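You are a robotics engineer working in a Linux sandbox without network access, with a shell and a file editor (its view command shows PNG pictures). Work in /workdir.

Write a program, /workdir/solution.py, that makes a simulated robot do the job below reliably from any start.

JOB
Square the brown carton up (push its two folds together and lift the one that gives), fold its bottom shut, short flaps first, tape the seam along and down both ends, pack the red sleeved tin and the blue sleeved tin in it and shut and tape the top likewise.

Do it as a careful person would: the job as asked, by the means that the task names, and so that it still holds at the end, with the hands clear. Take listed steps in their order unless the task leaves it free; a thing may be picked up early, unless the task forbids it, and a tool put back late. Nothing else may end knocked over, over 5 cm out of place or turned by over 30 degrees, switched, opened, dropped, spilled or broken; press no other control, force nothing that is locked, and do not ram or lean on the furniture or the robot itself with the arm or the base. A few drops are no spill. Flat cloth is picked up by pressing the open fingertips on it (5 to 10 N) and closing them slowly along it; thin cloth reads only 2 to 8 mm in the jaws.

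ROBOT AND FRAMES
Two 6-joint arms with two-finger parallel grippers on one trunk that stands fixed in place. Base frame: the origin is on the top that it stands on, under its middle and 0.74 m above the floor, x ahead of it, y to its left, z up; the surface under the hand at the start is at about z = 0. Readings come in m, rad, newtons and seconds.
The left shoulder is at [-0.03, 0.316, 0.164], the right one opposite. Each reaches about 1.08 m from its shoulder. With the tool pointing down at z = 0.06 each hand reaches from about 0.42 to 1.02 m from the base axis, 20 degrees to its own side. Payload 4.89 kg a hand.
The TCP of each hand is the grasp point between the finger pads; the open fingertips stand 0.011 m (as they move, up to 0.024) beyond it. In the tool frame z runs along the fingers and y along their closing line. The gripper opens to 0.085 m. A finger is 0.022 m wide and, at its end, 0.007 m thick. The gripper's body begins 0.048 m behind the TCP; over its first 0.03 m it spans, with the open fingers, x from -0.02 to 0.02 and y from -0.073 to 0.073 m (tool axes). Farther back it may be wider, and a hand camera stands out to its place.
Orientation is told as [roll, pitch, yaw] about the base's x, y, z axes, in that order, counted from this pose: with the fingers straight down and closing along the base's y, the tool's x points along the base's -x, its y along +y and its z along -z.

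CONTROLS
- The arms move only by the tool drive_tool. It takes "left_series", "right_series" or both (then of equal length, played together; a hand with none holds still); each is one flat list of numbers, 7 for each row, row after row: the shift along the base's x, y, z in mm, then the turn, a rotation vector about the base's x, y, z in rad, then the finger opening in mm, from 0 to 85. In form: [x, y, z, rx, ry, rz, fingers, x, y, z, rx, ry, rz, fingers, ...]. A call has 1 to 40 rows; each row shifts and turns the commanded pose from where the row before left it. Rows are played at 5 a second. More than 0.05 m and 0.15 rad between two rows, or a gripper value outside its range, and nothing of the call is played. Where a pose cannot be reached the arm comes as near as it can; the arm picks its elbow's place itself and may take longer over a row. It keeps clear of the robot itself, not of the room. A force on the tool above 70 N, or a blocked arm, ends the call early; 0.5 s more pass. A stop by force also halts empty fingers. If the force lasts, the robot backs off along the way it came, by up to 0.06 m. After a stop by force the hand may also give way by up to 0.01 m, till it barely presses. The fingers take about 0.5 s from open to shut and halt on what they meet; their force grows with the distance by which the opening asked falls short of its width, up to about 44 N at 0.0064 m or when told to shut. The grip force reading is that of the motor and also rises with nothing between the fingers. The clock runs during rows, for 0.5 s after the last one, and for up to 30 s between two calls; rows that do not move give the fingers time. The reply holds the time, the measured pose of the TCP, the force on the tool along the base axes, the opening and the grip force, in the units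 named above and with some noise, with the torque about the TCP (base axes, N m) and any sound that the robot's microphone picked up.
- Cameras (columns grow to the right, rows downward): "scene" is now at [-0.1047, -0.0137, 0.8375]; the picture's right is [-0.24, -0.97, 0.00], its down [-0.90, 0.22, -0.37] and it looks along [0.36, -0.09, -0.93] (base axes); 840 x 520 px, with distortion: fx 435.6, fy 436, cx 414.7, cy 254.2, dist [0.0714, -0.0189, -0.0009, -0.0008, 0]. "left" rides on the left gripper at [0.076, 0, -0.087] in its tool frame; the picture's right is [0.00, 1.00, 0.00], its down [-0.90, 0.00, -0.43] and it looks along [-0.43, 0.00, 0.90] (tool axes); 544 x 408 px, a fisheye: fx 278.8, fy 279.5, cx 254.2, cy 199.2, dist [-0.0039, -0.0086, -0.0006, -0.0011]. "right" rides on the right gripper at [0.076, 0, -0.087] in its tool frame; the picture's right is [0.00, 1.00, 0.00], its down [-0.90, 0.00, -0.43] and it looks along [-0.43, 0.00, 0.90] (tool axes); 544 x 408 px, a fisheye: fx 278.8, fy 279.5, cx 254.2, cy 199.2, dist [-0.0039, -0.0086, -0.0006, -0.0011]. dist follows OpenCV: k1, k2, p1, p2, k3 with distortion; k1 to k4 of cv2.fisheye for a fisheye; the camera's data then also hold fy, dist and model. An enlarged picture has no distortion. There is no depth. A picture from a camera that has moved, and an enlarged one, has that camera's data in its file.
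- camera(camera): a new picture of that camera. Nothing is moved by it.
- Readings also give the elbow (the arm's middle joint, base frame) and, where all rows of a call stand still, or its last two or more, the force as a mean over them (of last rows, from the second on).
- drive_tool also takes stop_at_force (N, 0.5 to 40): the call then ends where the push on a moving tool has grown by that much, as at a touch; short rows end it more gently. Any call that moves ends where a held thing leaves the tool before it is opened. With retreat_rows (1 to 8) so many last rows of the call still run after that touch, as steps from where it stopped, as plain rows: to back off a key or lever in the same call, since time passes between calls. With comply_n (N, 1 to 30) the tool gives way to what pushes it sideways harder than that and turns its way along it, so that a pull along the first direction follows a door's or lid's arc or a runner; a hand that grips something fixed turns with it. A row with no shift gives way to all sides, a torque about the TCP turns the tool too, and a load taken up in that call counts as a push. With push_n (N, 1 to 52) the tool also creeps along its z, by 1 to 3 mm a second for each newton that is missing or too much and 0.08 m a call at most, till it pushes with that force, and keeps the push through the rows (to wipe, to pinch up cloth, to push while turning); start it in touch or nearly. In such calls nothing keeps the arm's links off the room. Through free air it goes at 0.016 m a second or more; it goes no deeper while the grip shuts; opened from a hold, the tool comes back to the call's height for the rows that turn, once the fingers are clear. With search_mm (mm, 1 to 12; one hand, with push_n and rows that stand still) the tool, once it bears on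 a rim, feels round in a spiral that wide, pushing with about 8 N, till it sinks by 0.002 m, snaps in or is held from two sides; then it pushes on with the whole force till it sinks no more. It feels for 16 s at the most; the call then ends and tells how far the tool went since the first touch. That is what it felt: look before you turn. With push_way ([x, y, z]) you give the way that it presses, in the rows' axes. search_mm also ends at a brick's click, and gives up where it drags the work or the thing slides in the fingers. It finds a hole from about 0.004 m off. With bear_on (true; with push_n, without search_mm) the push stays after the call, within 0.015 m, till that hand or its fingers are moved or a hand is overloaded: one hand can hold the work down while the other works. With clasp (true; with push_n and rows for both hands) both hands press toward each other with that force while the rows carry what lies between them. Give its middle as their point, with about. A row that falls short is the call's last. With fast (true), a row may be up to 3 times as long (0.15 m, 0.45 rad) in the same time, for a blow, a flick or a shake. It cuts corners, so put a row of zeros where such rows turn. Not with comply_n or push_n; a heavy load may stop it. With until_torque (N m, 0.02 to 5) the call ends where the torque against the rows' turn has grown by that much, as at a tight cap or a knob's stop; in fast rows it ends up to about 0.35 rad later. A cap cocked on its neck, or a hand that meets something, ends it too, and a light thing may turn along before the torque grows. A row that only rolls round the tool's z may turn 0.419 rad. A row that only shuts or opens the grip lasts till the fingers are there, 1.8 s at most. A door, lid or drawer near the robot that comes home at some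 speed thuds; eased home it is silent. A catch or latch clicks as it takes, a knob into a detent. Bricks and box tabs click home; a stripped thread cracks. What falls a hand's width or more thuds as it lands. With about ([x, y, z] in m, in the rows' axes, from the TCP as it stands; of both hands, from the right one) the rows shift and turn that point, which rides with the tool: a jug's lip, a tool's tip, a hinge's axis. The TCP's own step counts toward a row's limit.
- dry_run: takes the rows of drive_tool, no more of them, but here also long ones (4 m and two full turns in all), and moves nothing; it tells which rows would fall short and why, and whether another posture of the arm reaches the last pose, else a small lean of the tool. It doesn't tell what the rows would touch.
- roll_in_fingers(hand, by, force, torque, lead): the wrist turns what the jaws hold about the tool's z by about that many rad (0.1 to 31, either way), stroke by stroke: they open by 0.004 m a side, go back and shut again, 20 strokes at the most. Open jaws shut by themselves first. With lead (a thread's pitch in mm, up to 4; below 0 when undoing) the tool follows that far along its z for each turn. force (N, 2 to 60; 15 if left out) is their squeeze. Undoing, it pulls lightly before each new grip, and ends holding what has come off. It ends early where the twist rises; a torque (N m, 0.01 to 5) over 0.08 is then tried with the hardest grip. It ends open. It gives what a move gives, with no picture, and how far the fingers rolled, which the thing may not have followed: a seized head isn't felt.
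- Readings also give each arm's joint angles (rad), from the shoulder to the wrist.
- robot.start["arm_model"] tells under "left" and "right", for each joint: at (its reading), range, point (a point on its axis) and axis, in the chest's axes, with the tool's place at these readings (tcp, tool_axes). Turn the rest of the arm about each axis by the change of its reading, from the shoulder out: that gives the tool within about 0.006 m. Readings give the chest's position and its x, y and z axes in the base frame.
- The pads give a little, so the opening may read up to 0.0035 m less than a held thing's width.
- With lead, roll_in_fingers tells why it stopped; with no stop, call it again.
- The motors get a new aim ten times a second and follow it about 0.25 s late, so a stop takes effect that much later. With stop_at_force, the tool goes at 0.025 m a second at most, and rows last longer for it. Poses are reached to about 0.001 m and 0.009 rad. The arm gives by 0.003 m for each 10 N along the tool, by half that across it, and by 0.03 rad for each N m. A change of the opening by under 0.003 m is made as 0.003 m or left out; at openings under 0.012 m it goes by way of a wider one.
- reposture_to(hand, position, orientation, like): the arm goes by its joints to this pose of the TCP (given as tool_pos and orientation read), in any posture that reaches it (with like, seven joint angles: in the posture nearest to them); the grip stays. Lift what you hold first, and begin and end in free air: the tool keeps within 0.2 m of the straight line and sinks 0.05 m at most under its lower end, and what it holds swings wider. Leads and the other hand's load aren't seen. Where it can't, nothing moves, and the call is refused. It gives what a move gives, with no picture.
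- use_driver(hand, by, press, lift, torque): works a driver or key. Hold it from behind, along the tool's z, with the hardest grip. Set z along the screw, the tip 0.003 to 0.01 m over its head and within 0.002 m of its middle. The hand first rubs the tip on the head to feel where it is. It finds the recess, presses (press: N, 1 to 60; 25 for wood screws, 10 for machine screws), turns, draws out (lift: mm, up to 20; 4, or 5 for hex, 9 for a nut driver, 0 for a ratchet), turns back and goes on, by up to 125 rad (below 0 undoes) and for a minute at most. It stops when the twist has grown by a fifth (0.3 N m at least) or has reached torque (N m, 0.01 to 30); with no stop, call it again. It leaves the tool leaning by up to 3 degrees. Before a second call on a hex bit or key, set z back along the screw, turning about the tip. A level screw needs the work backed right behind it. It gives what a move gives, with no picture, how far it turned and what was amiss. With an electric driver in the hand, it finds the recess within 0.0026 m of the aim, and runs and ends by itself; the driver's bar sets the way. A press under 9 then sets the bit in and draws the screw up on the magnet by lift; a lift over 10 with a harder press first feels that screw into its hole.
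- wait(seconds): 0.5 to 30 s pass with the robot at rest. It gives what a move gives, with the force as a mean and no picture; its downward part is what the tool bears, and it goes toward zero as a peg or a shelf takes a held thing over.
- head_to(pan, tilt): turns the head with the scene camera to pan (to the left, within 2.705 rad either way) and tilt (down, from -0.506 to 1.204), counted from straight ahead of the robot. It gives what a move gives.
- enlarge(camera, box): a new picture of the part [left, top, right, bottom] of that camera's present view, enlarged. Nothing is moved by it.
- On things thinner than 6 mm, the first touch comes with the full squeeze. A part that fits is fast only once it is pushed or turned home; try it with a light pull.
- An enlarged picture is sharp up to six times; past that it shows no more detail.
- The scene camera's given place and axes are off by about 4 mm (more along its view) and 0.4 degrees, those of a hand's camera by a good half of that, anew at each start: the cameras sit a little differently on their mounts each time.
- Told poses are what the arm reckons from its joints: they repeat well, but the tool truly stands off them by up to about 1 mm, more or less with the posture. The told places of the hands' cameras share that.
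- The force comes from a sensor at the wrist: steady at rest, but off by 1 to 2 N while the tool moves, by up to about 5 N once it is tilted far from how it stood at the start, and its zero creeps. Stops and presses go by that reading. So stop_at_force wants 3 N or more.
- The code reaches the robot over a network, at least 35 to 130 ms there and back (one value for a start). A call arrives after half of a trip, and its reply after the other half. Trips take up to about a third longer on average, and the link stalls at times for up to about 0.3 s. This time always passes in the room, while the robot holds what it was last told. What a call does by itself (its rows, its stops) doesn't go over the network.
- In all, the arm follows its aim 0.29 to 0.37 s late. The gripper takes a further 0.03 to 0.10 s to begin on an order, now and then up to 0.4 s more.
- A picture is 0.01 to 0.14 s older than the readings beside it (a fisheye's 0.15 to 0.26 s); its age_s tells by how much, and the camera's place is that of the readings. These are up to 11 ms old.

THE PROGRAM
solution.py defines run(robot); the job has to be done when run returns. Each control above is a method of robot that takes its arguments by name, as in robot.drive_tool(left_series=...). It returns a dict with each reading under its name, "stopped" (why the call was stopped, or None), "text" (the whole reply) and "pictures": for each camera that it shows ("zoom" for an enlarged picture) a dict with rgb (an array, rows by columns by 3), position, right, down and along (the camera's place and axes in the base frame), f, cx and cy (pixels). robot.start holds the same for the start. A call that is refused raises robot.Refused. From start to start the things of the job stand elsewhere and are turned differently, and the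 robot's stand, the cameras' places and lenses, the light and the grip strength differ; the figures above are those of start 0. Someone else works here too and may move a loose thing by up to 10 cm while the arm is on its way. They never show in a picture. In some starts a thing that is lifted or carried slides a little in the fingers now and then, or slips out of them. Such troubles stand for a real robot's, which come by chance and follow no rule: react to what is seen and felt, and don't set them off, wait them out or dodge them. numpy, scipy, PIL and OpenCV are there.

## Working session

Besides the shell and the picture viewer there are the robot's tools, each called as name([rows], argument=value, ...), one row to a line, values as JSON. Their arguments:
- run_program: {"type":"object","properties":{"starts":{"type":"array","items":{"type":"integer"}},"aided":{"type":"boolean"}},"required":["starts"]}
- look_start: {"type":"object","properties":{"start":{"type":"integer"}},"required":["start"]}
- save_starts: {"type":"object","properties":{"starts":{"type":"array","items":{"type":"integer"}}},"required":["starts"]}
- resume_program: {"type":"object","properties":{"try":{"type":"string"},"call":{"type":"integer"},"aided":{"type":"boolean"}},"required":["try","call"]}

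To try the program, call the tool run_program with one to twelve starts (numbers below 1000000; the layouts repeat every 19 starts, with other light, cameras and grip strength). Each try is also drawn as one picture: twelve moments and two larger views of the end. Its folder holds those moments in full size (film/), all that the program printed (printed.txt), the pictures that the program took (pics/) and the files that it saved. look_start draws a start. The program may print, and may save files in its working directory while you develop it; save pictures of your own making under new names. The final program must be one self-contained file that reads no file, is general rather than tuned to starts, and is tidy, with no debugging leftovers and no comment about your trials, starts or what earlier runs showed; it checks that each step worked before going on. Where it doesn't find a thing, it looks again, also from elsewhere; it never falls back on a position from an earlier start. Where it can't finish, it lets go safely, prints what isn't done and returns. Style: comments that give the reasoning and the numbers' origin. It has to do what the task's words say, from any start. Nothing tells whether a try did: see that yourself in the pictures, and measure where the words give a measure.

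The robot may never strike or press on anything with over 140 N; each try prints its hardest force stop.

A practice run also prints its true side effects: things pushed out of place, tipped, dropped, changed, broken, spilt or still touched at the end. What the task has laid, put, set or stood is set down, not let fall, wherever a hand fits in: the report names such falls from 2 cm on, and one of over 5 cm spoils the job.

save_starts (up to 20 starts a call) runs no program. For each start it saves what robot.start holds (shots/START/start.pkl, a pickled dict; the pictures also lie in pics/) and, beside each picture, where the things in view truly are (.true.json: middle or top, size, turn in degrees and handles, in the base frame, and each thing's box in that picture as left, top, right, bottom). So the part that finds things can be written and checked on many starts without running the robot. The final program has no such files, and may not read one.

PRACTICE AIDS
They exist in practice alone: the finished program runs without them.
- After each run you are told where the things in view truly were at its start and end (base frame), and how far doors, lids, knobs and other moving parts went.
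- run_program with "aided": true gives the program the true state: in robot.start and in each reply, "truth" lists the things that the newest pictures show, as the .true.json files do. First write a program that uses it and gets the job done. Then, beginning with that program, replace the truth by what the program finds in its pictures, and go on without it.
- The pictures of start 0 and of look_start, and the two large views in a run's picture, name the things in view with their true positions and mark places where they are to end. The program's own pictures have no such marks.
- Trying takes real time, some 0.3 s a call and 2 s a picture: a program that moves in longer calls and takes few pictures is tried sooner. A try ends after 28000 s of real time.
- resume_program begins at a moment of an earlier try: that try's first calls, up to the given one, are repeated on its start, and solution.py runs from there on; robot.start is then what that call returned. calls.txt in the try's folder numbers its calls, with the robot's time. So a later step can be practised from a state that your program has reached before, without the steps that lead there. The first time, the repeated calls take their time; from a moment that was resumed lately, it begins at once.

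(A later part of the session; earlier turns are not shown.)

View /workdir/v/a.png

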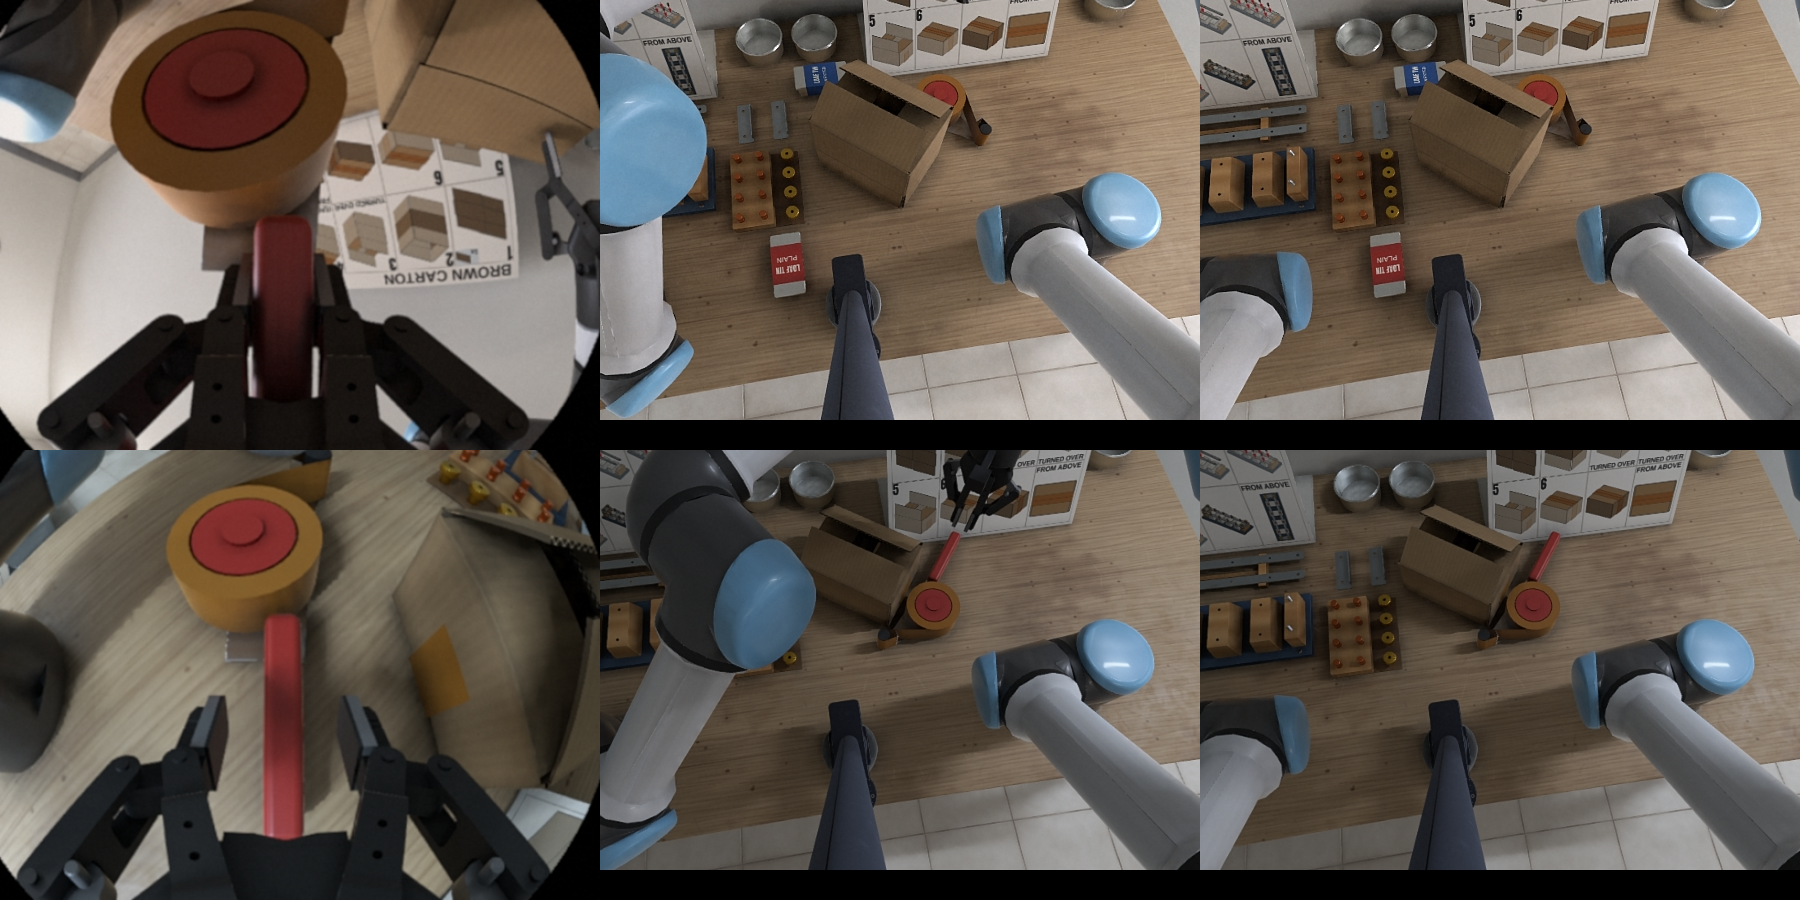

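```bash
cd /workdir && for f in runs/0{5,6,7}*/log.txt; do grep -E "left the tool" $f | grep -v '^  ' | grep -E 'w0\.0 STOP|w0\.[0-9] STOP' | cut -c1-150 | sed "s|^|$(dirname $f | cut -d/ -f2) |"; done | grep -E 'travel|lift|put|tape|pack' | head -30; echo; grep -lE "slid in the fingers|does not show in the fingers" runs/0{5,6,7}*/log.txt | tr '\n' ' '; echo; grep -n "GUN\|ROLLER\|HANDLE" src/c_things.py | head -40; sed -n '/def grip_on_gun/,/^    def box/p' src/d_see.py;  sed -n '/def loose_thing/,/def grip_on_gun/p' src/d_see.py
```

```text
060_start70 373 pack:2171/travel:582 t=976 |l p[117,63,242] F[0.0,2.0,0.5] M[-0.22,0.03,-0.07] w0.0 STOP stopped in row 6 (left hand): the held thing left the too
060_start76 471 pack:2171/travel:582 t=1166 |l p[523,14,245] F[0.7,0.7,0.0] M[-0.1,0.11,-0.05] w0.0 STOP stopped in row 5 (left hand): the held thing left the too
071_start39 284 pack:2224/travel:587 t=714 |l p[523,335,215] F[-1.0,-0.2,-0.2] M[0.01,-0.19,0.01] w0.0 STOP stopped in row 5 (left hand): the held thing left the 
074_start118 180 travel:584/fold_back:610 t=539 |l p[464,-261,273] F[0.8,-0.3,-0.9] M[-0.03,0.08,-0.07] w0.0 STOP stopped in row 6 (left hand): the held thing left
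074_start138 481 travel:584/fold_back:610 t=1388 |l p[336,-250,225] F[0.3,0.4,-0.3] M[-0.06,0.06,-0.01] w0.0 STOP stopped in row 5 (left hand): the held thing left

runs/058_start32/log.txt runs/073_start100/log.txt runs/074_start115/log.txt runs/074_start118/log.txt runs/074_start119/log.txt runs/074_start138/log.txt 
19:ROLLER, ROLLER_RADIUS = np.array([0.141, -0.05, 0.029]), 0.0125
20:HANDLE_LINE, HANDLE_WIDTH = -0.018, 0.022
21:GUN_BALLS = np.array(
25:    + [[x, HANDLE_LINE, 0.029, 0.018] for x in np.arange(-0.14, -0.03, 0.025)])
27:BALLS = {"gun": GUN_BALLS, **{name: TIN_BALLS for name in TINS}}
32:                  ([-0.085, HANDLE_LINE, 0.027], [0.068, 0.012, 0.02])],
    def grip_on_gun(self, arm, grip):
        """The tool's pose in the frame of the gun that it holds, which may have pivoted and slid between the pads."""
        picture, pads = self.hand_picture(arm), pose(arm.tool[:3, 3], axes(arm.tool[:3, 1], arm.tool[:3, 0]))
        near, far = (OUTLINES["gun"].refine(picture, arm.tool @ inverse(grip), 0.003, reach, pads) for reach in ((0.003, 4), (0.024, 16)))
        gun, score = far if far[1] > near[1] + 0.04 else near
        if score < FOUND:
            raise Trouble("the gun does not show in the fingers")
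        return inverse(gun) @ arm.tool

    def flat_carton(self, place):
        """Where exactly the flat carton is, which was seen at this place."""
        return OUTLINES["carton"].refine(self.close_up(apply(place, FLAT_MIDDLE * X), 0.26), place, 0.004, (0.008, 2))[0]

    def box(self, picture, shapes):
    def loose_thing(self, name, places, arm):
        """Where a thing is that a hand is lined up on; someone may have moved it meanwhile."""
        place, score = find_again(self.hand_picture(arm), name, places)
        self.check(name, places[name], lambda: score < FAINT)
        return places[name] if score < FAINT or is_near(place, places[name], 0.007, 3.5) else place   # that is this camera's own error

    def grip_on_gun(self, arm, grip):
```

```bash
cd /workdir && cat src/c_things.py
```

```text
# ----------------------------------------------------------------------------------------- things

# The carton: 0.2 x 0.15 x 0.1 m inside, of 4 mm card, its flaps hinged at the card's inner face.
CARD, FLAP = 0.004, 0.075
INNER = np.array([0.1, 0.075, 0.05])   # half sizes
OUTER = INNER + CARD
# Lying flat, its frame is at the middle of the wide wall that lies on the table, x towards the fold
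# that gives and y towards its top. The other fold stays on the table.
FIXED_FOLD, GIVING_FOLD, FLAT_HALF_WIDTH = -0.1, 0.25, INNER[2] + FLAP
FLAT_MIDDLE = (FIXED_FOLD + GIVING_FOLD) / 2
UPPER_WALL = np.array([INNER[0] - 0.005, FLAT_HALF_WIDTH + 0.01, 2 * CARD])   # half sizes, short of the hands; a mere touch bends its flaps

# A tin's frame is on the table under its middle, x along it.
TIN = np.array([0.0585, 0.0285, 0.021])   # half sizes
TINS = "red tin", "blue tin"

# The tape gun lies on its side. Its frame is on the table under the middle of its outline, x to the
# nose, y to the roll's side.
ROLLER, ROLLER_RADIUS = np.array([0.141, -0.05, 0.029]), 0.0125
HANDLE_LINE, HANDLE_WIDTH = -0.018, 0.022
GUN_BALLS = np.array(
    [[0.141, -0.05, z, 0.0135] for z in (0.012, 0.029, 0.046)] + [[0.115, -0.035, z, 0.02] for z in (0.018, 0.04)]
    + [[0.085, -0.025, 0.029, 0.034], [-0.015, -0.025, 0.025, 0.033]]
    + [[0.033 + 0.028 * cos(a), 0.0095 + 0.028 * sin(a), 0.029, 0.033] for a in range(0, 360, 60)]
    + [[x, HANDLE_LINE, 0.029, 0.018] for x in np.arange(-0.14, -0.03, 0.025)])
TIN_BALLS = np.array([[x, y, TIN[2], 0.024] for x in (-0.04, 0, 0.04) for y in (-0.01, 0.01)])
BALLS = {"gun": GUN_BALLS, **{name: TIN_BALLS for name in TINS}}
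WIDTHS = {"gun": (0.015, 0.029), **{name: (0.035, 0.064) for name in TINS}}   # in the jaws; a fallen tin may lie on its side

# Blocks of the loose things: middle and half sizes.
BLOCKS = {"gun": [([0.033, 0.0095, 0.029], [0.05, 0.05, 0.029]), ([0.11, -0.035, 0.029], [0.045, 0.028, 0.029]),
                  ([-0.085, HANDLE_LINE, 0.027], [0.068, 0.012, 0.02])],
          "carton": [([FLAT_MIDDLE, 0, 0.006], [0.175, FLAT_HALF_WIDTH, 0.006])],
          **{name: [(TIN[2] * Z, TIN)] for name in TINS}}


def blocks_of(name, place):
    return [(place @ pose(middle), np.array(half)) for middle, half in BLOCKS[name]]


def load_of(name, grip):
    """A held thing as balls in the tool frame; `grip` is the tool's pose in the thing's frame."""
    return laid_out(inverse(grip), BALLS[name])[0]


def footprint(x_from, x_to, half_width, step=0.025):
    """A rectangle on the table as a grid of points (balls without size)."""
    return np.array([[x, y, 0.005, 0] for x in sweep(x_from, x_to, step) for y in sweep(-half_width, half_width, step)])


CARTON_POINTS = footprint(FIXED_FOLD, GIVING_FOLD, FLAT_HALF_WIDTH)


FLAP_SIDES = X, -X, Y, -Y   # the short flaps, then the long ones


class Box:
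    """The opened carton. Its frame is at the middle of its walls, x along the seams, z to its top."""

    def __init__(self, frame, shut=(), folded=(0, 0, 0, 0), angle=90):
        self.shut = shut       # the ends that are taped: -1 the bottom, 1 the top
        self.folded = folded   # how far each upper flap is folded in
        self.angle = angle     # between its walls
        self.low, self.high = (end * (OUTER + Z * (0 if end in shut else FLAP - CARD)) for end in (-1, 1))
        self.frame = raised(frame, -self.lowest(frame))
        self.upper_end = round(frame[2, 2])   # 0 while it lies on a wall
        self.flat_ends = shut + (self.upper_end,) * (min(folded[2:]) > 80)   # only tape keeps long flaps that far down

    def but(self, **changes):
        return Box(**{"frame": self.frame, "shut": self.shut, "folded": self.folded, "angle": self.angle, **changes})

    def lowest(self, frame):
        return apply(frame, list(product(*zip(self.low, self.high))))[:, 2].min()

    def points(self):
        """A grid through the box with its flaps, as balls without size in its own frame."""
        return np.array([[*point, 0] for point in product(*[sweep(low, high, 0.04) for low, high in zip(self.low, self.high)])])

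    def ground(self):
        """The frame on the table under it with x along the seam, pointing away from the robot or to its left."""
        x, y, yaw = table_place(self.frame)
        return on_table(x, y, 45 + wrapped(yaw - 45, 180))

    def top(self):
        """Height of the upper long flaps' outside once they are shut."""
        return self.frame[2, 3] + OUTER[2]

    def long_flap(self, side):
        """For the upper long flap on one side of the ground frame: its crease's pose, y outward, and its angle."""
        crease = self.ground() @ on_table(0, 0, 90 - 90 * side) @ pose([0, INNER[1], self.top() - CARD])
        return crease, self.folded[2 if crease[:3, 1] @ self.frame[:3, 1] > 0 else 3]

    def solid(self):
        return [(self.frame @ pose((self.low + self.high) / 2), (self.high - self.low) / 2)]

    def walls(self):
        """Blocks for the box standing open at the top, with all its upper flaps up."""
        height = (self.top() - CARD + FLAP) / 2
        return [(self.ground() @ pose(side * axis * (OUTER - CARD / 2) + Z * height),
                 OUTER * (X + Y - axis) + axis * CARD / 2 + Z * height) for axis in (X, Y) for side in (1, -1)]

    def body(self, *extras):
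        """Blocks for the standing box up to its shut upper flaps, and more given in its ground frame."""
        parts = [(Z * self.top() / 2, OUTER * (X + Y) + Z * self.top() / 2), *extras]
        return [(self.ground() @ pose(middle), np.array(half)) for middle, half in parts]

    def roofed(self):
        """Blocks for the standing box with its upper long flaps sprung back half way."""
        return self.body(([0, 0, self.top()], [INNER[0], 0.04, 0.05]))

    def blocks(self):
        return self.roofed() if min(self.folded[2:]) > 40 else self.solid()

    def plates(self):
        """The walls, flaps and taped ends, each as a corner and the two sides from there; and the edges that show."""
        half = INNER + CARD / 2
        slant = 2 * half[1] * (X * cos(self.angle) - Y * sin(self.angle))   # the wall at +y stays where it is
        behind, ahead = half * (Y - X), half * (Y + X)
        feet = (ahead + slant, ahead), (behind, behind + slant), (ahead, behind), (behind + slant, ahead + slant)
        plates = [(a - half * Z, b - a, 2 * half * Z) for a, b in feet]
        edges = [(a - half * Z, a + half * Z) for a, _ in feet]
        for end in (1, -1):
            if end in self.flat_ends:
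                plates.append((behind + end * half * Z, ahead - behind, slant))
                edges += [(a + end * half * Z, b + end * half * Z) for a, b in feet]
                continue
            for (a, b), side, angle in zip(feet, FLAP_SIDES, self.folded if end == self.upper_end else (0, 0, 0, 0)):
                hinge = end * Z * (INNER[2] - CARD * abs(side[0]))   # the short flaps' creases lie lower
                a, b, flap = a + hinge, b + hinge, FLAP * (end * Z * cos(angle) - side * sin(angle))
                plates.append((a, b - a, flap))
                edges += [(a + flap, b + flap), (a, a + flap), (b, b + flap)] + [(a, b)] * int(angle > 25)
        return np.array(plates), edges
```

```bash
cd /workdir && export OMP_NUM_THREADS=1; grep -B3 -A14 "row 17 (left" runs/074_start132/log.txt | grep -v "rooms\|find_box" | cut -c1-190 | head -24; grep "TROUBLE" runs/074_start132/log.txt runs/074_start133/log.txt runs/074_start119/log.txt| cut -c1-260; cat > /tmp/q5.py <<'E'
import sys; sys.path.insert(0,'/workdir/dev')
from see import *
j=job_at('074_start120',1); old=j.cell.clutter; pl,bench,new=pickle.load(open('dev/surv/6.pkl','rb'))
print([mm(b[0]) for b in bench],[mm(b[0]) for b in j.cell.blocks['bench']],mm(pl['gun']),mm(j.places['gun']))
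im=np.zeros(new.shape+(3,),'u1'); im[old==0,0]=255; im[new==0,1]=255; 
D=[D for l,D in logged('074_start120')][0]
sheet([cv2.resize(im[::-1,::-1],None,fx=3,fy=3,interpolation=0),D['rgb']],2,900)
i0=S.Trouble.__init__; from collections import Counter; C=Counter()
def init(s,*a): i0(s,*a); C[a[0]]+=1
S.Trouble.__init__=init
b0=j.cell.blocks['bench']
for m,b in (old,b0),(new,b0),(new,bench):
    j.cell.clutter=m; j.cell.blocks['bench']=b; C.clear()
    with j.plan.supposing(without=["carton",*S.TINS]):
        try: site,mv=j.plan.taping_site(j.places['gun']); print(mm(site),[round(x.room*1000) for x in mv],mm(mv[-1].way))
        except S.Trouble as e: print(e)
    print(C)
E
python /tmp/q5.py
```

```text
271 pack:2279/pick:1906 t=793 |l p[49,123,32] F[-1.0,-0.7,1.2] M[0.08,-0.18,0.03] w84.8
272 pick:1907/grip:526 t=795 |l p[49,123,32] F[-0.7,-0.4,1.5] M[0.02,-0.14,0.03] w56.8
273 pack:2279/lift:1915 t=796 |l p[49,123,82] F[-0.7,-0.3,0.1] M[0.02,-0.1,0.01] w56.8
274 pack:2280/travel:589 t=800 |l p[128,27,280] F[0.9,-1.9,0.2] M[0.22,0.09,0.03] w0.0 H:thud STOP stopped in row 17 (left hand): the held thing left the tool; the commanded pose is now the
  !!TROUBLE ('a move was stopped (stopped in row 17 (left hand): the held thing left the tool; the commanded pose is now the measured one)',) pack:2280 travel:589 drive:522
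275 open:1920/grip:526 t=802 |l p[128,26,280] F[0.5,-2.0,-0.1] M[0.22,0.04,0.03] w16.0
276 open:1920/grip:526 t=804 |r p[290,-385,503] F[1.1,0.0,-0.5] M[-0.09,0.15,-0.05] w65.6
277 notice_move:1862/glance:1167 t=804 camera scene
278 let_go:1886/withdraw:556 t=807 |l p[128,26,280] F[0.6,-2.1,0.1] M[0.23,0.06,0.03] w16.0 |r p[290,-385,503] F[1.5,-0.1,-0.6] M[-0.07,0.21,-0.07] w65.6
279 look_around:1830/travel:589 t=811 |l p[314,21,249] F[-0.5,-0.4,0.5] M[0.02,-0.1,0.05] w85.1
280 hand_picture:1197/wait:529 t=812 |l p[314,21,249] F[-0.8,-0.5,0.8] M[0.04,-0.14,0.04] w85.1 |r p[290,-385,503] F[1.2,0.0,-0.6] M[-0.09,0.17,-0.06] w65.6
281 tins_in:1285/hand_picture:1201 t=812 camera left
  TINS IN set() [('red ', [0.132, 0.032, 0.021], 158.0), ('blue', [0.502, -0.009, 0.021], -135.0)]
282 clear_view:1157/fold_back:610 t=815 |l p[290,385,503] F[-0.2,0.7,-1.7] M[0.07,-0.14,-0.05] w85.1
283 look:1171/glance:1167 t=815 camera scene
  find blue tin (503 -30 4.9) 0.38 true (502 -9 -45.0)
  again blue tin (500 -10 133.9) 0.37 was (503 -8 130.3) true (502 -9 -45.0)
runs/074_start132/log.txt:  !!TROUBLE ('no free way',) fetch_gun:1972 move_gun:1963 sliding:1596 floor_way:1587 find_path:217
runs/074_start132/log.txt:  !!TROUBLE ('no free way',) return_gun:1977 move_gun:1963 sliding:1596 floor_way:1587 find_path:217
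runs/074_start132/log.txt:  !!TROUBLE ('no free way',) fetch_gun:1972 move_gun:1963 sliding:1596 floor_way:1587 find_path:217
runs/074_start132/log.txt:  !!TROUBLE ('a move was stopped (stopped in row 17 (left hand): the held thing left the tool; the commanded pose is now the measured one)',) pack:2280 travel:589 drive:522
runs/074_start132/log.txt:  !!TROUBLE ("a move was stopped (stopped in row 8 (left hand): the force on the tool changed by as much as was asked; the commanded pose now lies on the row's line, as far along as the tool got)",) pack:2283 drive:522
runs/074_start132/log.txt:  !!TROUBLE ("a move was stopped (stopped in row 7 (left hand): the force on the tool changed by as much as was asked; the commanded pose now lies on the row's line, as far along as the tool got)",) let_go:1891 put:1932 lower:543 driv
runs/074_start132/log.txt:  !!TROUBLE ('no free way',) return_gun:1977 move_gun:1963 sliding:1596 floor_way:1587 find_path:217
runs/074_start133/log.txt:  !!TROUBLE ('no free way',) fetch_gun:1972 move_gun:1963 sliding:1596 floor_way:1587 find_path:217
runs/074_start133/log.txt:  !!TROUBLE ('the carton is not where it was',) steer:2044 check_in_place:1876 check:1250
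runs/074_start133/log.txt:  !!TROUBLE ('the carton is not where it was',) spread_long_flaps:2150 check_in_place:1876 check:1250
runs/074_start133/log.txt:  !!TROUBLE ('no free way',) return_gun:1977 move_gun:1963 sliding:1596 floor_way:1587 find_path:217
runs/074_start119/log.txt:  !!TROUBLE ('no free way',) fetch_gun:1972 move_gun:1963 sliding:1596 floor_way:1587 find_path:217
runs/074_start119/log.txt:  !!TROUBLE ('the gun does not show in the fingers',) tape:2237 grip_on_gun:1264
runs/074_start119/log.txt:  !!TROUBLE ('no free way',) return_gun:1977 move_gun:1963 sliding:1596 floor_way:1587 find_path:217
['(721 0 0.0)', '(522 -414 1.6)', '(528 399 0.5)'] ['(724 0 0.0)', '(523 -415 1.8)', '(530 401 0.4)'] (196 -614 27.0) (195 -612 26.3)
no room to tape the box
Counter({'the arms have no room to work on the box together': 11, 'the right arm has no room to work on the box': 8, 'no spot to pass the gun from hand to hand': 6, 'no room to tape the box': 1})
(305 -130 55.0) [42, 9, 41, 24, 24, 30, 30, 33, 18, 27, 5, 25, 9, 9, 30, 30, 33, 18, 12, 12, 4] (320 -480 -135.0)
Counter({'the arms have no room to work on the box together': 9, 'the right arm has no room to work on the box': 9, 'no spot to pass the gun from hand to hand': 6})
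(305 -130 55.0) [42, 9, 41, 24, 24, 30, 30, 30, 18, 27, 5, 25, 9, 9, 30, 30, 30, 18, 12, 12, 4] (320 -480 -135.0)
Counter({'the arms have no room to work on the box together': 9, 'the right arm has no room to work on the box': 9, 'no spot to pass the gun from hand to hand': 6})
```

View /workdir/v/a.png

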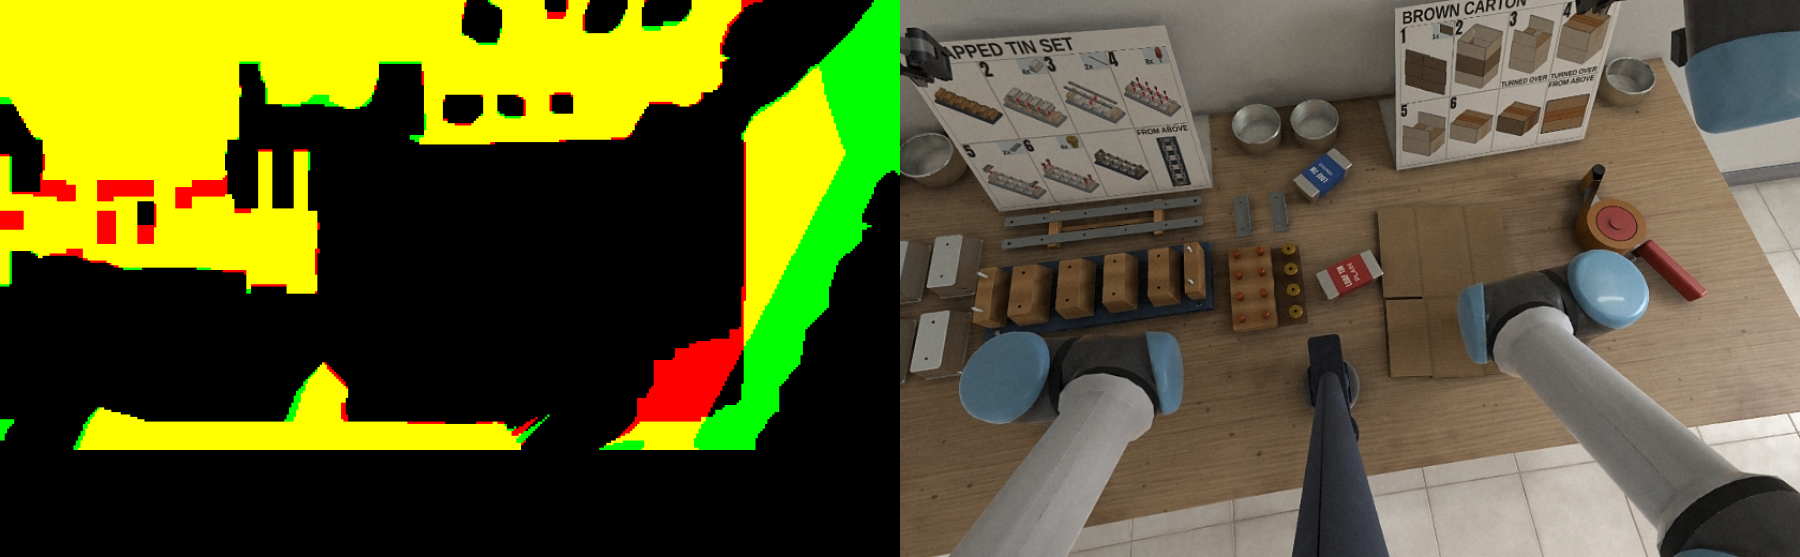

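```bash
cd /workdir && export OMP_NUM_THREADS=1; cat > /tmp/q6.py <<'E'
import sys; sys.path.insert(0,'/workdir/dev')
from see import *
j=job_at('074_start120',1)
def best(c,f,what,count=25):
    for k,x in enumerate(c[:90]):
        t=time.time()
        try: mv=f(x); print(k,mm(x),[round(m.room*1000) for m in mv],mm(mv[-1].way),'%.1fs'%(time.time()-t))
        except S.Trouble as e:
            import traceback; print(k,mm(x),e.args[0][:22],[x.name for x in traceback.extract_tb(e.__traceback__)][2:4],'%.1fs'%(time.time()-t))
    print(len(c))
S.Planner.best=staticmethod(best)
with j.plan.supposing(without=["carton",*S.TINS]): j.plan.taping_site(j.places['gun'])
E
python /tmp/q6.py; sed -n 1,150p src/b_arm.py
```

```text
0 (320 -116 55.0) no spot to pass the gu ['handing_over'] 0.6s
1 (335 -116 45.0) the arms have no room  ['closing', 'long_folding'] 0.1s
2 (335 -116 55.0) no spot to pass the gu ['handing_over'] 0.6s
3 (320 -130 55.0) no spot to pass the gu ['handing_over'] 0.6s
4 (350 -116 45.0) the arms have no room  ['closing', 'long_folding'] 0.1s
5 (335 -130 45.0) the arms have no room  ['closing', 'long_folding'] 0.1s
6 (350 -116 55.0) no spot to pass the gu ['handing_over'] 0.6s
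7 (335 -130 55.0) no spot to pass the gu ['handing_over'] 0.8s
8 (305 -144 55.0) the right arm has no r ['closing', 'taping'] 0.3s
9 (350 -130 45.0) the arms have no room  ['closing', 'long_folding'] 0.2s
10 (320 -144 55.0) the right arm has no r ['closing', 'taping'] 0.3s
11 (335 -144 45.0) the arms have no room  ['closing', 'long_folding'] 0.1s
12 (365 -116 45.0) the arms have no room  ['closing', 'long_folding'] 0.1s
13 (350 -130 55.0) no spot to pass the gu ['handing_over'] 0.6s
14 (335 -144 55.0) the right arm has no r ['closing', 'taping'] 0.2s
15 (365 -116 55.0) the arms have no room  ['closing', 'long_folding'] 0.3s
16 (350 -144 45.0) the arms have no room  ['closing', 'long_folding'] 0.1s
17 (365 -130 45.0) the arms have no room  ['closing', 'long_folding'] 0.1s
18 (320 -158 55.0) the right arm has no r ['closing', 'taping'] 0.0s
19 (335 -158 45.0) the arms have no room  ['closing', 'long_folding'] 0.1s
20 (350 -144 55.0) the right arm has no r ['closing', 'taping'] 0.0s
21 (365 -130 55.0) the arms have no room  ['closing', 'long_folding'] 0.3s
22 (335 -158 55.0) the right arm has no r ['closing', 'taping'] 0.0s
23 (320 -172 55.0) the right arm has no r ['closing', 'taping'] 0.0s
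24 (335 -172 55.0) the right arm has no r ['closing', 'taping'] 0.0s
25 (305 -158 55.0) the right arm has no r ['closing', 'taping'] 0.2s
26 (350 -158 55.0) the right arm has no r ['closing', 'taping'] 0.0s
27 (305 -130 55.0) [42, 9, 41, 24, 24, 30, 30, 33, 18, 27, 5, 25, 9, 9, 30, 30, 33, 18, 12, 12, 4] (320 -480 -135.0) 0.6s
28 (335 -172 45.0) the arms have no room  ['closing', 'long_folding'] 0.1s
29 (365 -144 55.0) the right arm has no r ['closing', 'taping'] 0.0s
30 (350 -172 55.0) the right arm has no r ['closing', 'taping'] 0.0s
31 (320 -158 45.0) the arms have no room  ['closing', 'long_folding'] 0.1s
32 (320 -144 45.0) the arms have no room  ['closing', 'long_folding'] 0.3s
33 (305 -172 55.0) the right arm has no r ['closing', 'taping'] 0.0s
34 (365 -144 45.0) the arms have no room  ['closing', 'long_folding'] 0.1s
35 (350 -158 45.0) the arms have no room  ['closing', 'long_folding'] 0.1s
36 (350 -144 35.0) the arms have no room  ['closing', 'long_folding'] 0.1s
37 (350 -130 35.0) the arms have no room  ['closing', 'long_folding'] 0.1s
38 (320 -130 45.0) the arms have no room  ['closing', 'long_folding'] 0.3s
39 (320 -186 55.0) the right arm has no r ['closing', 'taping'] 0.0s
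40 (290 -144 55.0) the right arm has no r ['closing', 'taping'] 0.2s
41 (320 -116 45.0) no spot to pass the gu ['handing_over'] 0.6s
42 (335 -186 55.0) the right arm has no r ['closing', 'taping'] 0.0s
43 (320 -172 45.0) the arms have no room  ['closing', 'long_folding'] 0.1s
44 (305 -186 55.0) the right arm has no r ['closing', 'taping'] 0.0s
45 (350 -116 35.0) the arms have no room  ['closing', 'long_folding'] 0.1s
46 (350 -102 35.0) the arms have no room  ['closing', 'long_folding'] 0.1s
47 (335 -102 35.0) the arms have no room  ['closing', 'long_folding'] 0.1s
48 (290 -158 55.0) the right arm has no r ['closing', 'taping'] 0.2s
49 (305 -158 45.0) no spot to pass the gu ['handing_over'] 0.6s
50 (320 -186 45.0) the arms have no room  ['closing', 'long_folding'] 0.1s
51
# ------------------------------------------------------------------------------------------- arms

SHUT, OPEN = 0.0, 0.085
NO_LOAD = np.zeros((0, 4))
TOOL_DOWN = np.diag([-1.0, 1.0, -1.0])   # the tool's axes where roll, pitch and yaw read zero

# The right arm's lengths and ranges, as in the robot's arm_model; the left one is its mirror image.
SHOULDER = np.array([0.06, -0.42, 0.164])
UPPER_ARM, FOREARM, SIDE_STEP, WRIST, HAND = 0.425, 0.392, 0.134, 0.1, 0.242
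JOINT_LOW = np.array([-2.967, -1.658, 0.035, -1.152, 0.25, -3.054])   # 5th: off the wrist's singularity
JOINT_HIGH = np.array([2.967, 1.955, 2.862, 4.765, 2.89, 3.054])
FOLDED_BACK = np.array([0.1, -0.8, 1.9, 1.6, 2.1, 0.0])   # out of the scene camera's view of the table

# An arm as capsules: base, shoulder, upper arm, elbow, forearm, three wrist parts, the gripper's
# links, its fingertips, the camera and the block opposite it. Against the room each is a row of balls.
RADII = np.array([0.06, 0.06, 0.05, 0.055, 0.038, 0.04, 0.04, 0.04, 0.024, 0.012, 0.02, 0.026])
LINKS, FINGERS = 8, 9
BALL_COUNTS = [2, 2, 8, 3, 9, 4, 4, 4, 5, 4, 2, 1]
BALL_PART = np.repeat(np.arange(len(RADII)), BALL_COUNTS)
BALL_SHARE = np.concatenate([np.linspace(0, 1, count) for count in BALL_COUNTS])[:, None]
# Parts that can meet, with the gap at which the controller starts to hold them apart.
PAIR_A, PAIR_B, PAIR_GAP = map(np.array, zip(
    *[(a, b, 0.038 if a < LINKS else 0.032 if a == LINKS else 0.022) for a in range(5, 12) for b in range(3)],
    *[(a, b, 0.03) for a in range(7, 12) for b in (3, 4)], (4, 0, 0.03), (4, 1, 0.03)))
PADDING = np.where(BALL_PART < LINKS, 0.018, 0.0025)   # against the other arm; the grippers may come nearer
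# The head's post, its foot and its bracket, as capsules.
POST_FROM = np.array([[0, 0, 0.1], [0, 0, 0], [0.05, 0, 0.09]])
POST_TO = np.array([[-0.12, 0, 0.8], [0, 0, 0.05], [-0.06, 0, 0.09]])
POST_RADII = np.array([0.03, 0.055, 0.03])
MOUNTS = [(pose(foot * (X + Y)), np.array([half, half, height]))   # where the post and the arms stand on the table
          for foot, half, height in ((0 * Z, 0.05, 0.02), (SHOULDER, 0.085, 0.06), (SHOULDER * [1, -1, 1], 0.085, 0.06))]


def fingertip(rotation, opening, towards):
    """In the tool frame, the point of the fingertips that lies farthest in a direction."""
    reach = np.interp(opening, [0, 0.03, 0.05, 0.07, 0.085], [0.024, 0.0236, 0.0215, 0.017, 0.011])
    corners = np.array([[x, side * (opening / 2 + y), reach]
                        for x in (-0.011, 0.011) for y in (0, 0.007) for side in (1, -1)])
    along = corners @ rotation.T @ towards
    return corners[along > along.max() - 1e-4].mean(0)


def touching(point, rotation, opening, towards):
    """The tool pose whose fingertips, pushing in a direction, just touch a point."""
    return placed(fingertip(rotation, opening, towards), point, rotation)


def leaning(away, lean, camera):
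    """A hand that comes from above, its wrist leant in the direction `away`, its camera on one side."""
    return axes(-Z * cos(lean) - away * sin(lean), camera)


class Arm:
    """One arm: its geometry, its last readings and what it was last told."""

    def __init__(self, side):
        self.side = side
        self.mirror = np.diag([1, -1 if side == "left" else 1, 1, 1.0])
        self.aim = None             # the commanded pose; rows are steps from it
        self.opening = OPEN
        self.load = NO_LOAD         # what the hand holds, as balls in the tool frame

    def read(self, reply):
        def reading(name):
            return np.array(reply[f"{self.side}_{name}"])

        self.tool = pose(reading("tool_pos"), Rotation.from_euler("xyz", reading("orientation")).as_matrix() @ TOOL_DOWN)
        self.joints = np.delete(reading("joint angles"), 2)   # the third of the seven is a dummy
        self.force, self.torque, self.width = reading("wrist_force"), reading("wrist_torque"), reading("grip_width")

    def solve(self, tools):
        """Joint angles for tool poses (elbow up, wrist unflipped), and which of the poses are in reach."""
        tools = self.mirror @ tools @ self.mirror
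        x, z = tools[..., :3, 0], tools[..., :3, 2]
        wrist = tools[..., :3, 3] - HAND * z - SHOULDER
        radius = norm(wrist[..., :2])
        pan = wrapped(np.arctan2(wrist[..., 1], wrist[..., 0]) - np.arcsin(np.minimum(SIDE_STEP / radius, 1)), 2 * np.pi)
        ahead = np.stack([np.cos(pan), np.sin(pan), 0 * pan], -1)
        bend = np.arccos(np.clip(dot(z, np.cross(Z, ahead)), -1, 1))
        pitch = np.arctan2(-dot(z, ahead), -z[..., 2])
        link = ahead * np.cos(pitch)[..., None] - Z * np.sin(pitch)[..., None]
        out, up = dot(wrist - WRIST * link, ahead), (wrist - WRIST * link)[..., 2]
        cosine = (out ** 2 + up ** 2 - UPPER_ARM ** 2 - FOREARM ** 2) / (2 * UPPER_ARM * FOREARM)
        elbow = np.arccos(np.clip(cosine, -1, 1))
        lift = np.arctan2(out, up) - np.arctan2(FOREARM * np.sin(elbow), UPPER_ARM + FOREARM * np.cos(elbow))
        middle = (JOINT_LOW[3] + JOINT_HIGH[3]) / 2
        nod = middle + wrapped(lift + elbow - pitch - middle, 2 * np.pi)
        roll = np.arctan2(dot(np.cross(x, link), z), -dot(link, x))
        return np.stack([pan, lift, elbow, nod, bend, roll], -1), (radius > SIDE_STEP) & (np.abs(cosine) < 1)

    def shape(self, joints, opening=OPEN):
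        """The tool poses at these joint angles, and both ends of each capsule."""
        pan, lift, elbow, nod, bend, roll = (joints[..., k, None] for k in range(6))
        ahead = X * np.cos(pan) + Y * np.sin(pan)
        aside = np.cross(Z, ahead)
        upper = Z * np.cos(lift) + ahead * np.sin(lift)
        fore = Z * np.cos(lift + elbow) + ahead * np.sin(lift + elbow)
        pitch = lift + elbow - nod
        link = ahead * np.cos(pitch) - Z * np.sin(pitch)
        z = aside * np.cos(bend) - (Z * np.cos(pitch) + ahead * np.sin(pitch)) * np.sin(bend)
        x = -link * np.cos(roll) - np.cross(z, link) * np.sin(roll)
        base = SHOULDER + 0 * ahead
        knee = base + 0.007 * aside + UPPER_ARM * upper
        first = knee + FOREARM * fore
        second = first + (SIDE_STEP - 0.007) * aside
        third = second + WRIST * link
        tools = np.zeros(joints.shape[:-1] + (4, 4))
        tools[..., :3, :], tools[..., 3, 3] = np.stack([x, np.cross(z, x), z, third + HAND * z], -1), 1
        tip = opening / 2 + 0.003
        capsules = [(base - 0.1 * Z, base + 0.02 * Z), (base + 0.038 * aside, base + 0.158 * aside),
                    (base + 0.138 * aside, base + 0.138 * aside + 0.4 * upper),
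                    (knee + 0.02 * aside, knee + 0.14 * aside), (knee + 0.01 * fore, knee + 0.39 * fore),
                    (first - 0.02 * aside, first + 0.12 * aside), (second - 0.01 * link, second + 0.11 * link),
                    (third - 0.02 * z, third + 0.11 * z)]
        capsules += [(apply(tools, a), apply(tools, b)) for a, b in (
            ([0, -0.05, -0.05], [0, 0.05, -0.05]), ([0, -tip, 0.002], [0, tip, 0.002]),
            ([0.05, 0, -0.112], [0.083, 0, -0.1]), ([-0.04, 0, -0.103], [-0.04, 0, -0.103]))]
        starts, ends = (np.stack(points, -2) @ self.mirror[:3, :3] for points in zip(*capsules))
        return self.mirror @ tools @ self.mirror, starts, ends

    def body(self, joints, opening, load):
        """The arm with its load as balls, and its room from its own parts, the post and its joints' ends."""
        tools, a, b = self.shape(joints, opening)
        own = segment_distance(a[..., PAIR_A, :], b[..., PAIR_A, :], a[..., PAIR_B, :], b[..., PAIR_B, :])
        own = (own - RADII[PAIR_A] - RADII[PAIR_B] - PAIR_GAP).min(-1)
        centres = np.concatenate([a[..., BALL_PART, :] * (1 - BALL_SHARE) + b[..., BALL_PART, :] * BALL_SHARE,
                                  apply(tools, load[:, :3])], -2)
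        radii = np.concatenate([RADII[BALL_PART], load[:, 3]]) + 0 * centres[..., 0]
        post = segment_distance(centres[..., None, :], centres[..., None, :], POST_FROM, POST_TO) - POST_RADII
        held = centres[..., len(BALL_PART):, None, :]   # the controller does not keep this off the arm's first links
        links = segment_distance(held, held, a[..., None, :3, :], b[..., None, :3, :]) - RADII[:3] - load[:, 3:] - 0.01
        limits = np.minimum(joints - JOINT_LOW, JOINT_HIGH - joints).min(-1) * 0.2   # 0.05 rad counts as 1 cm
        # The arm's own shape is known better than the room's, so a third of the room will do there.
        room = np.min([3 * own, limits, (post.min(-1) - radii).min(-1), links.min((-1, -2), initial=1)], 0)
        return np.concatenate([centres, radii[..., None]], -1), room

    def balls(self):
        return self.body(self.joints, self.width, self.load)[0]


def room_between(balls, others):
    """For each set of one arm's balls, its room from the other arm's. Balls beyond the arm's own are its load."""
    return ball_distance(*(part + np.pad(PADDING, (0, part.shape[-2] - len(PADDING)), "edge")[:, None] * [0, 0, 0, 1] for part in (balls, others)))


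class Move:
    """One way to do something with one hand: the tool's poses, and whatever names that way."""

    def __init__(self, poses, way=None):
        self.poses, self.way = list(poses), way
```

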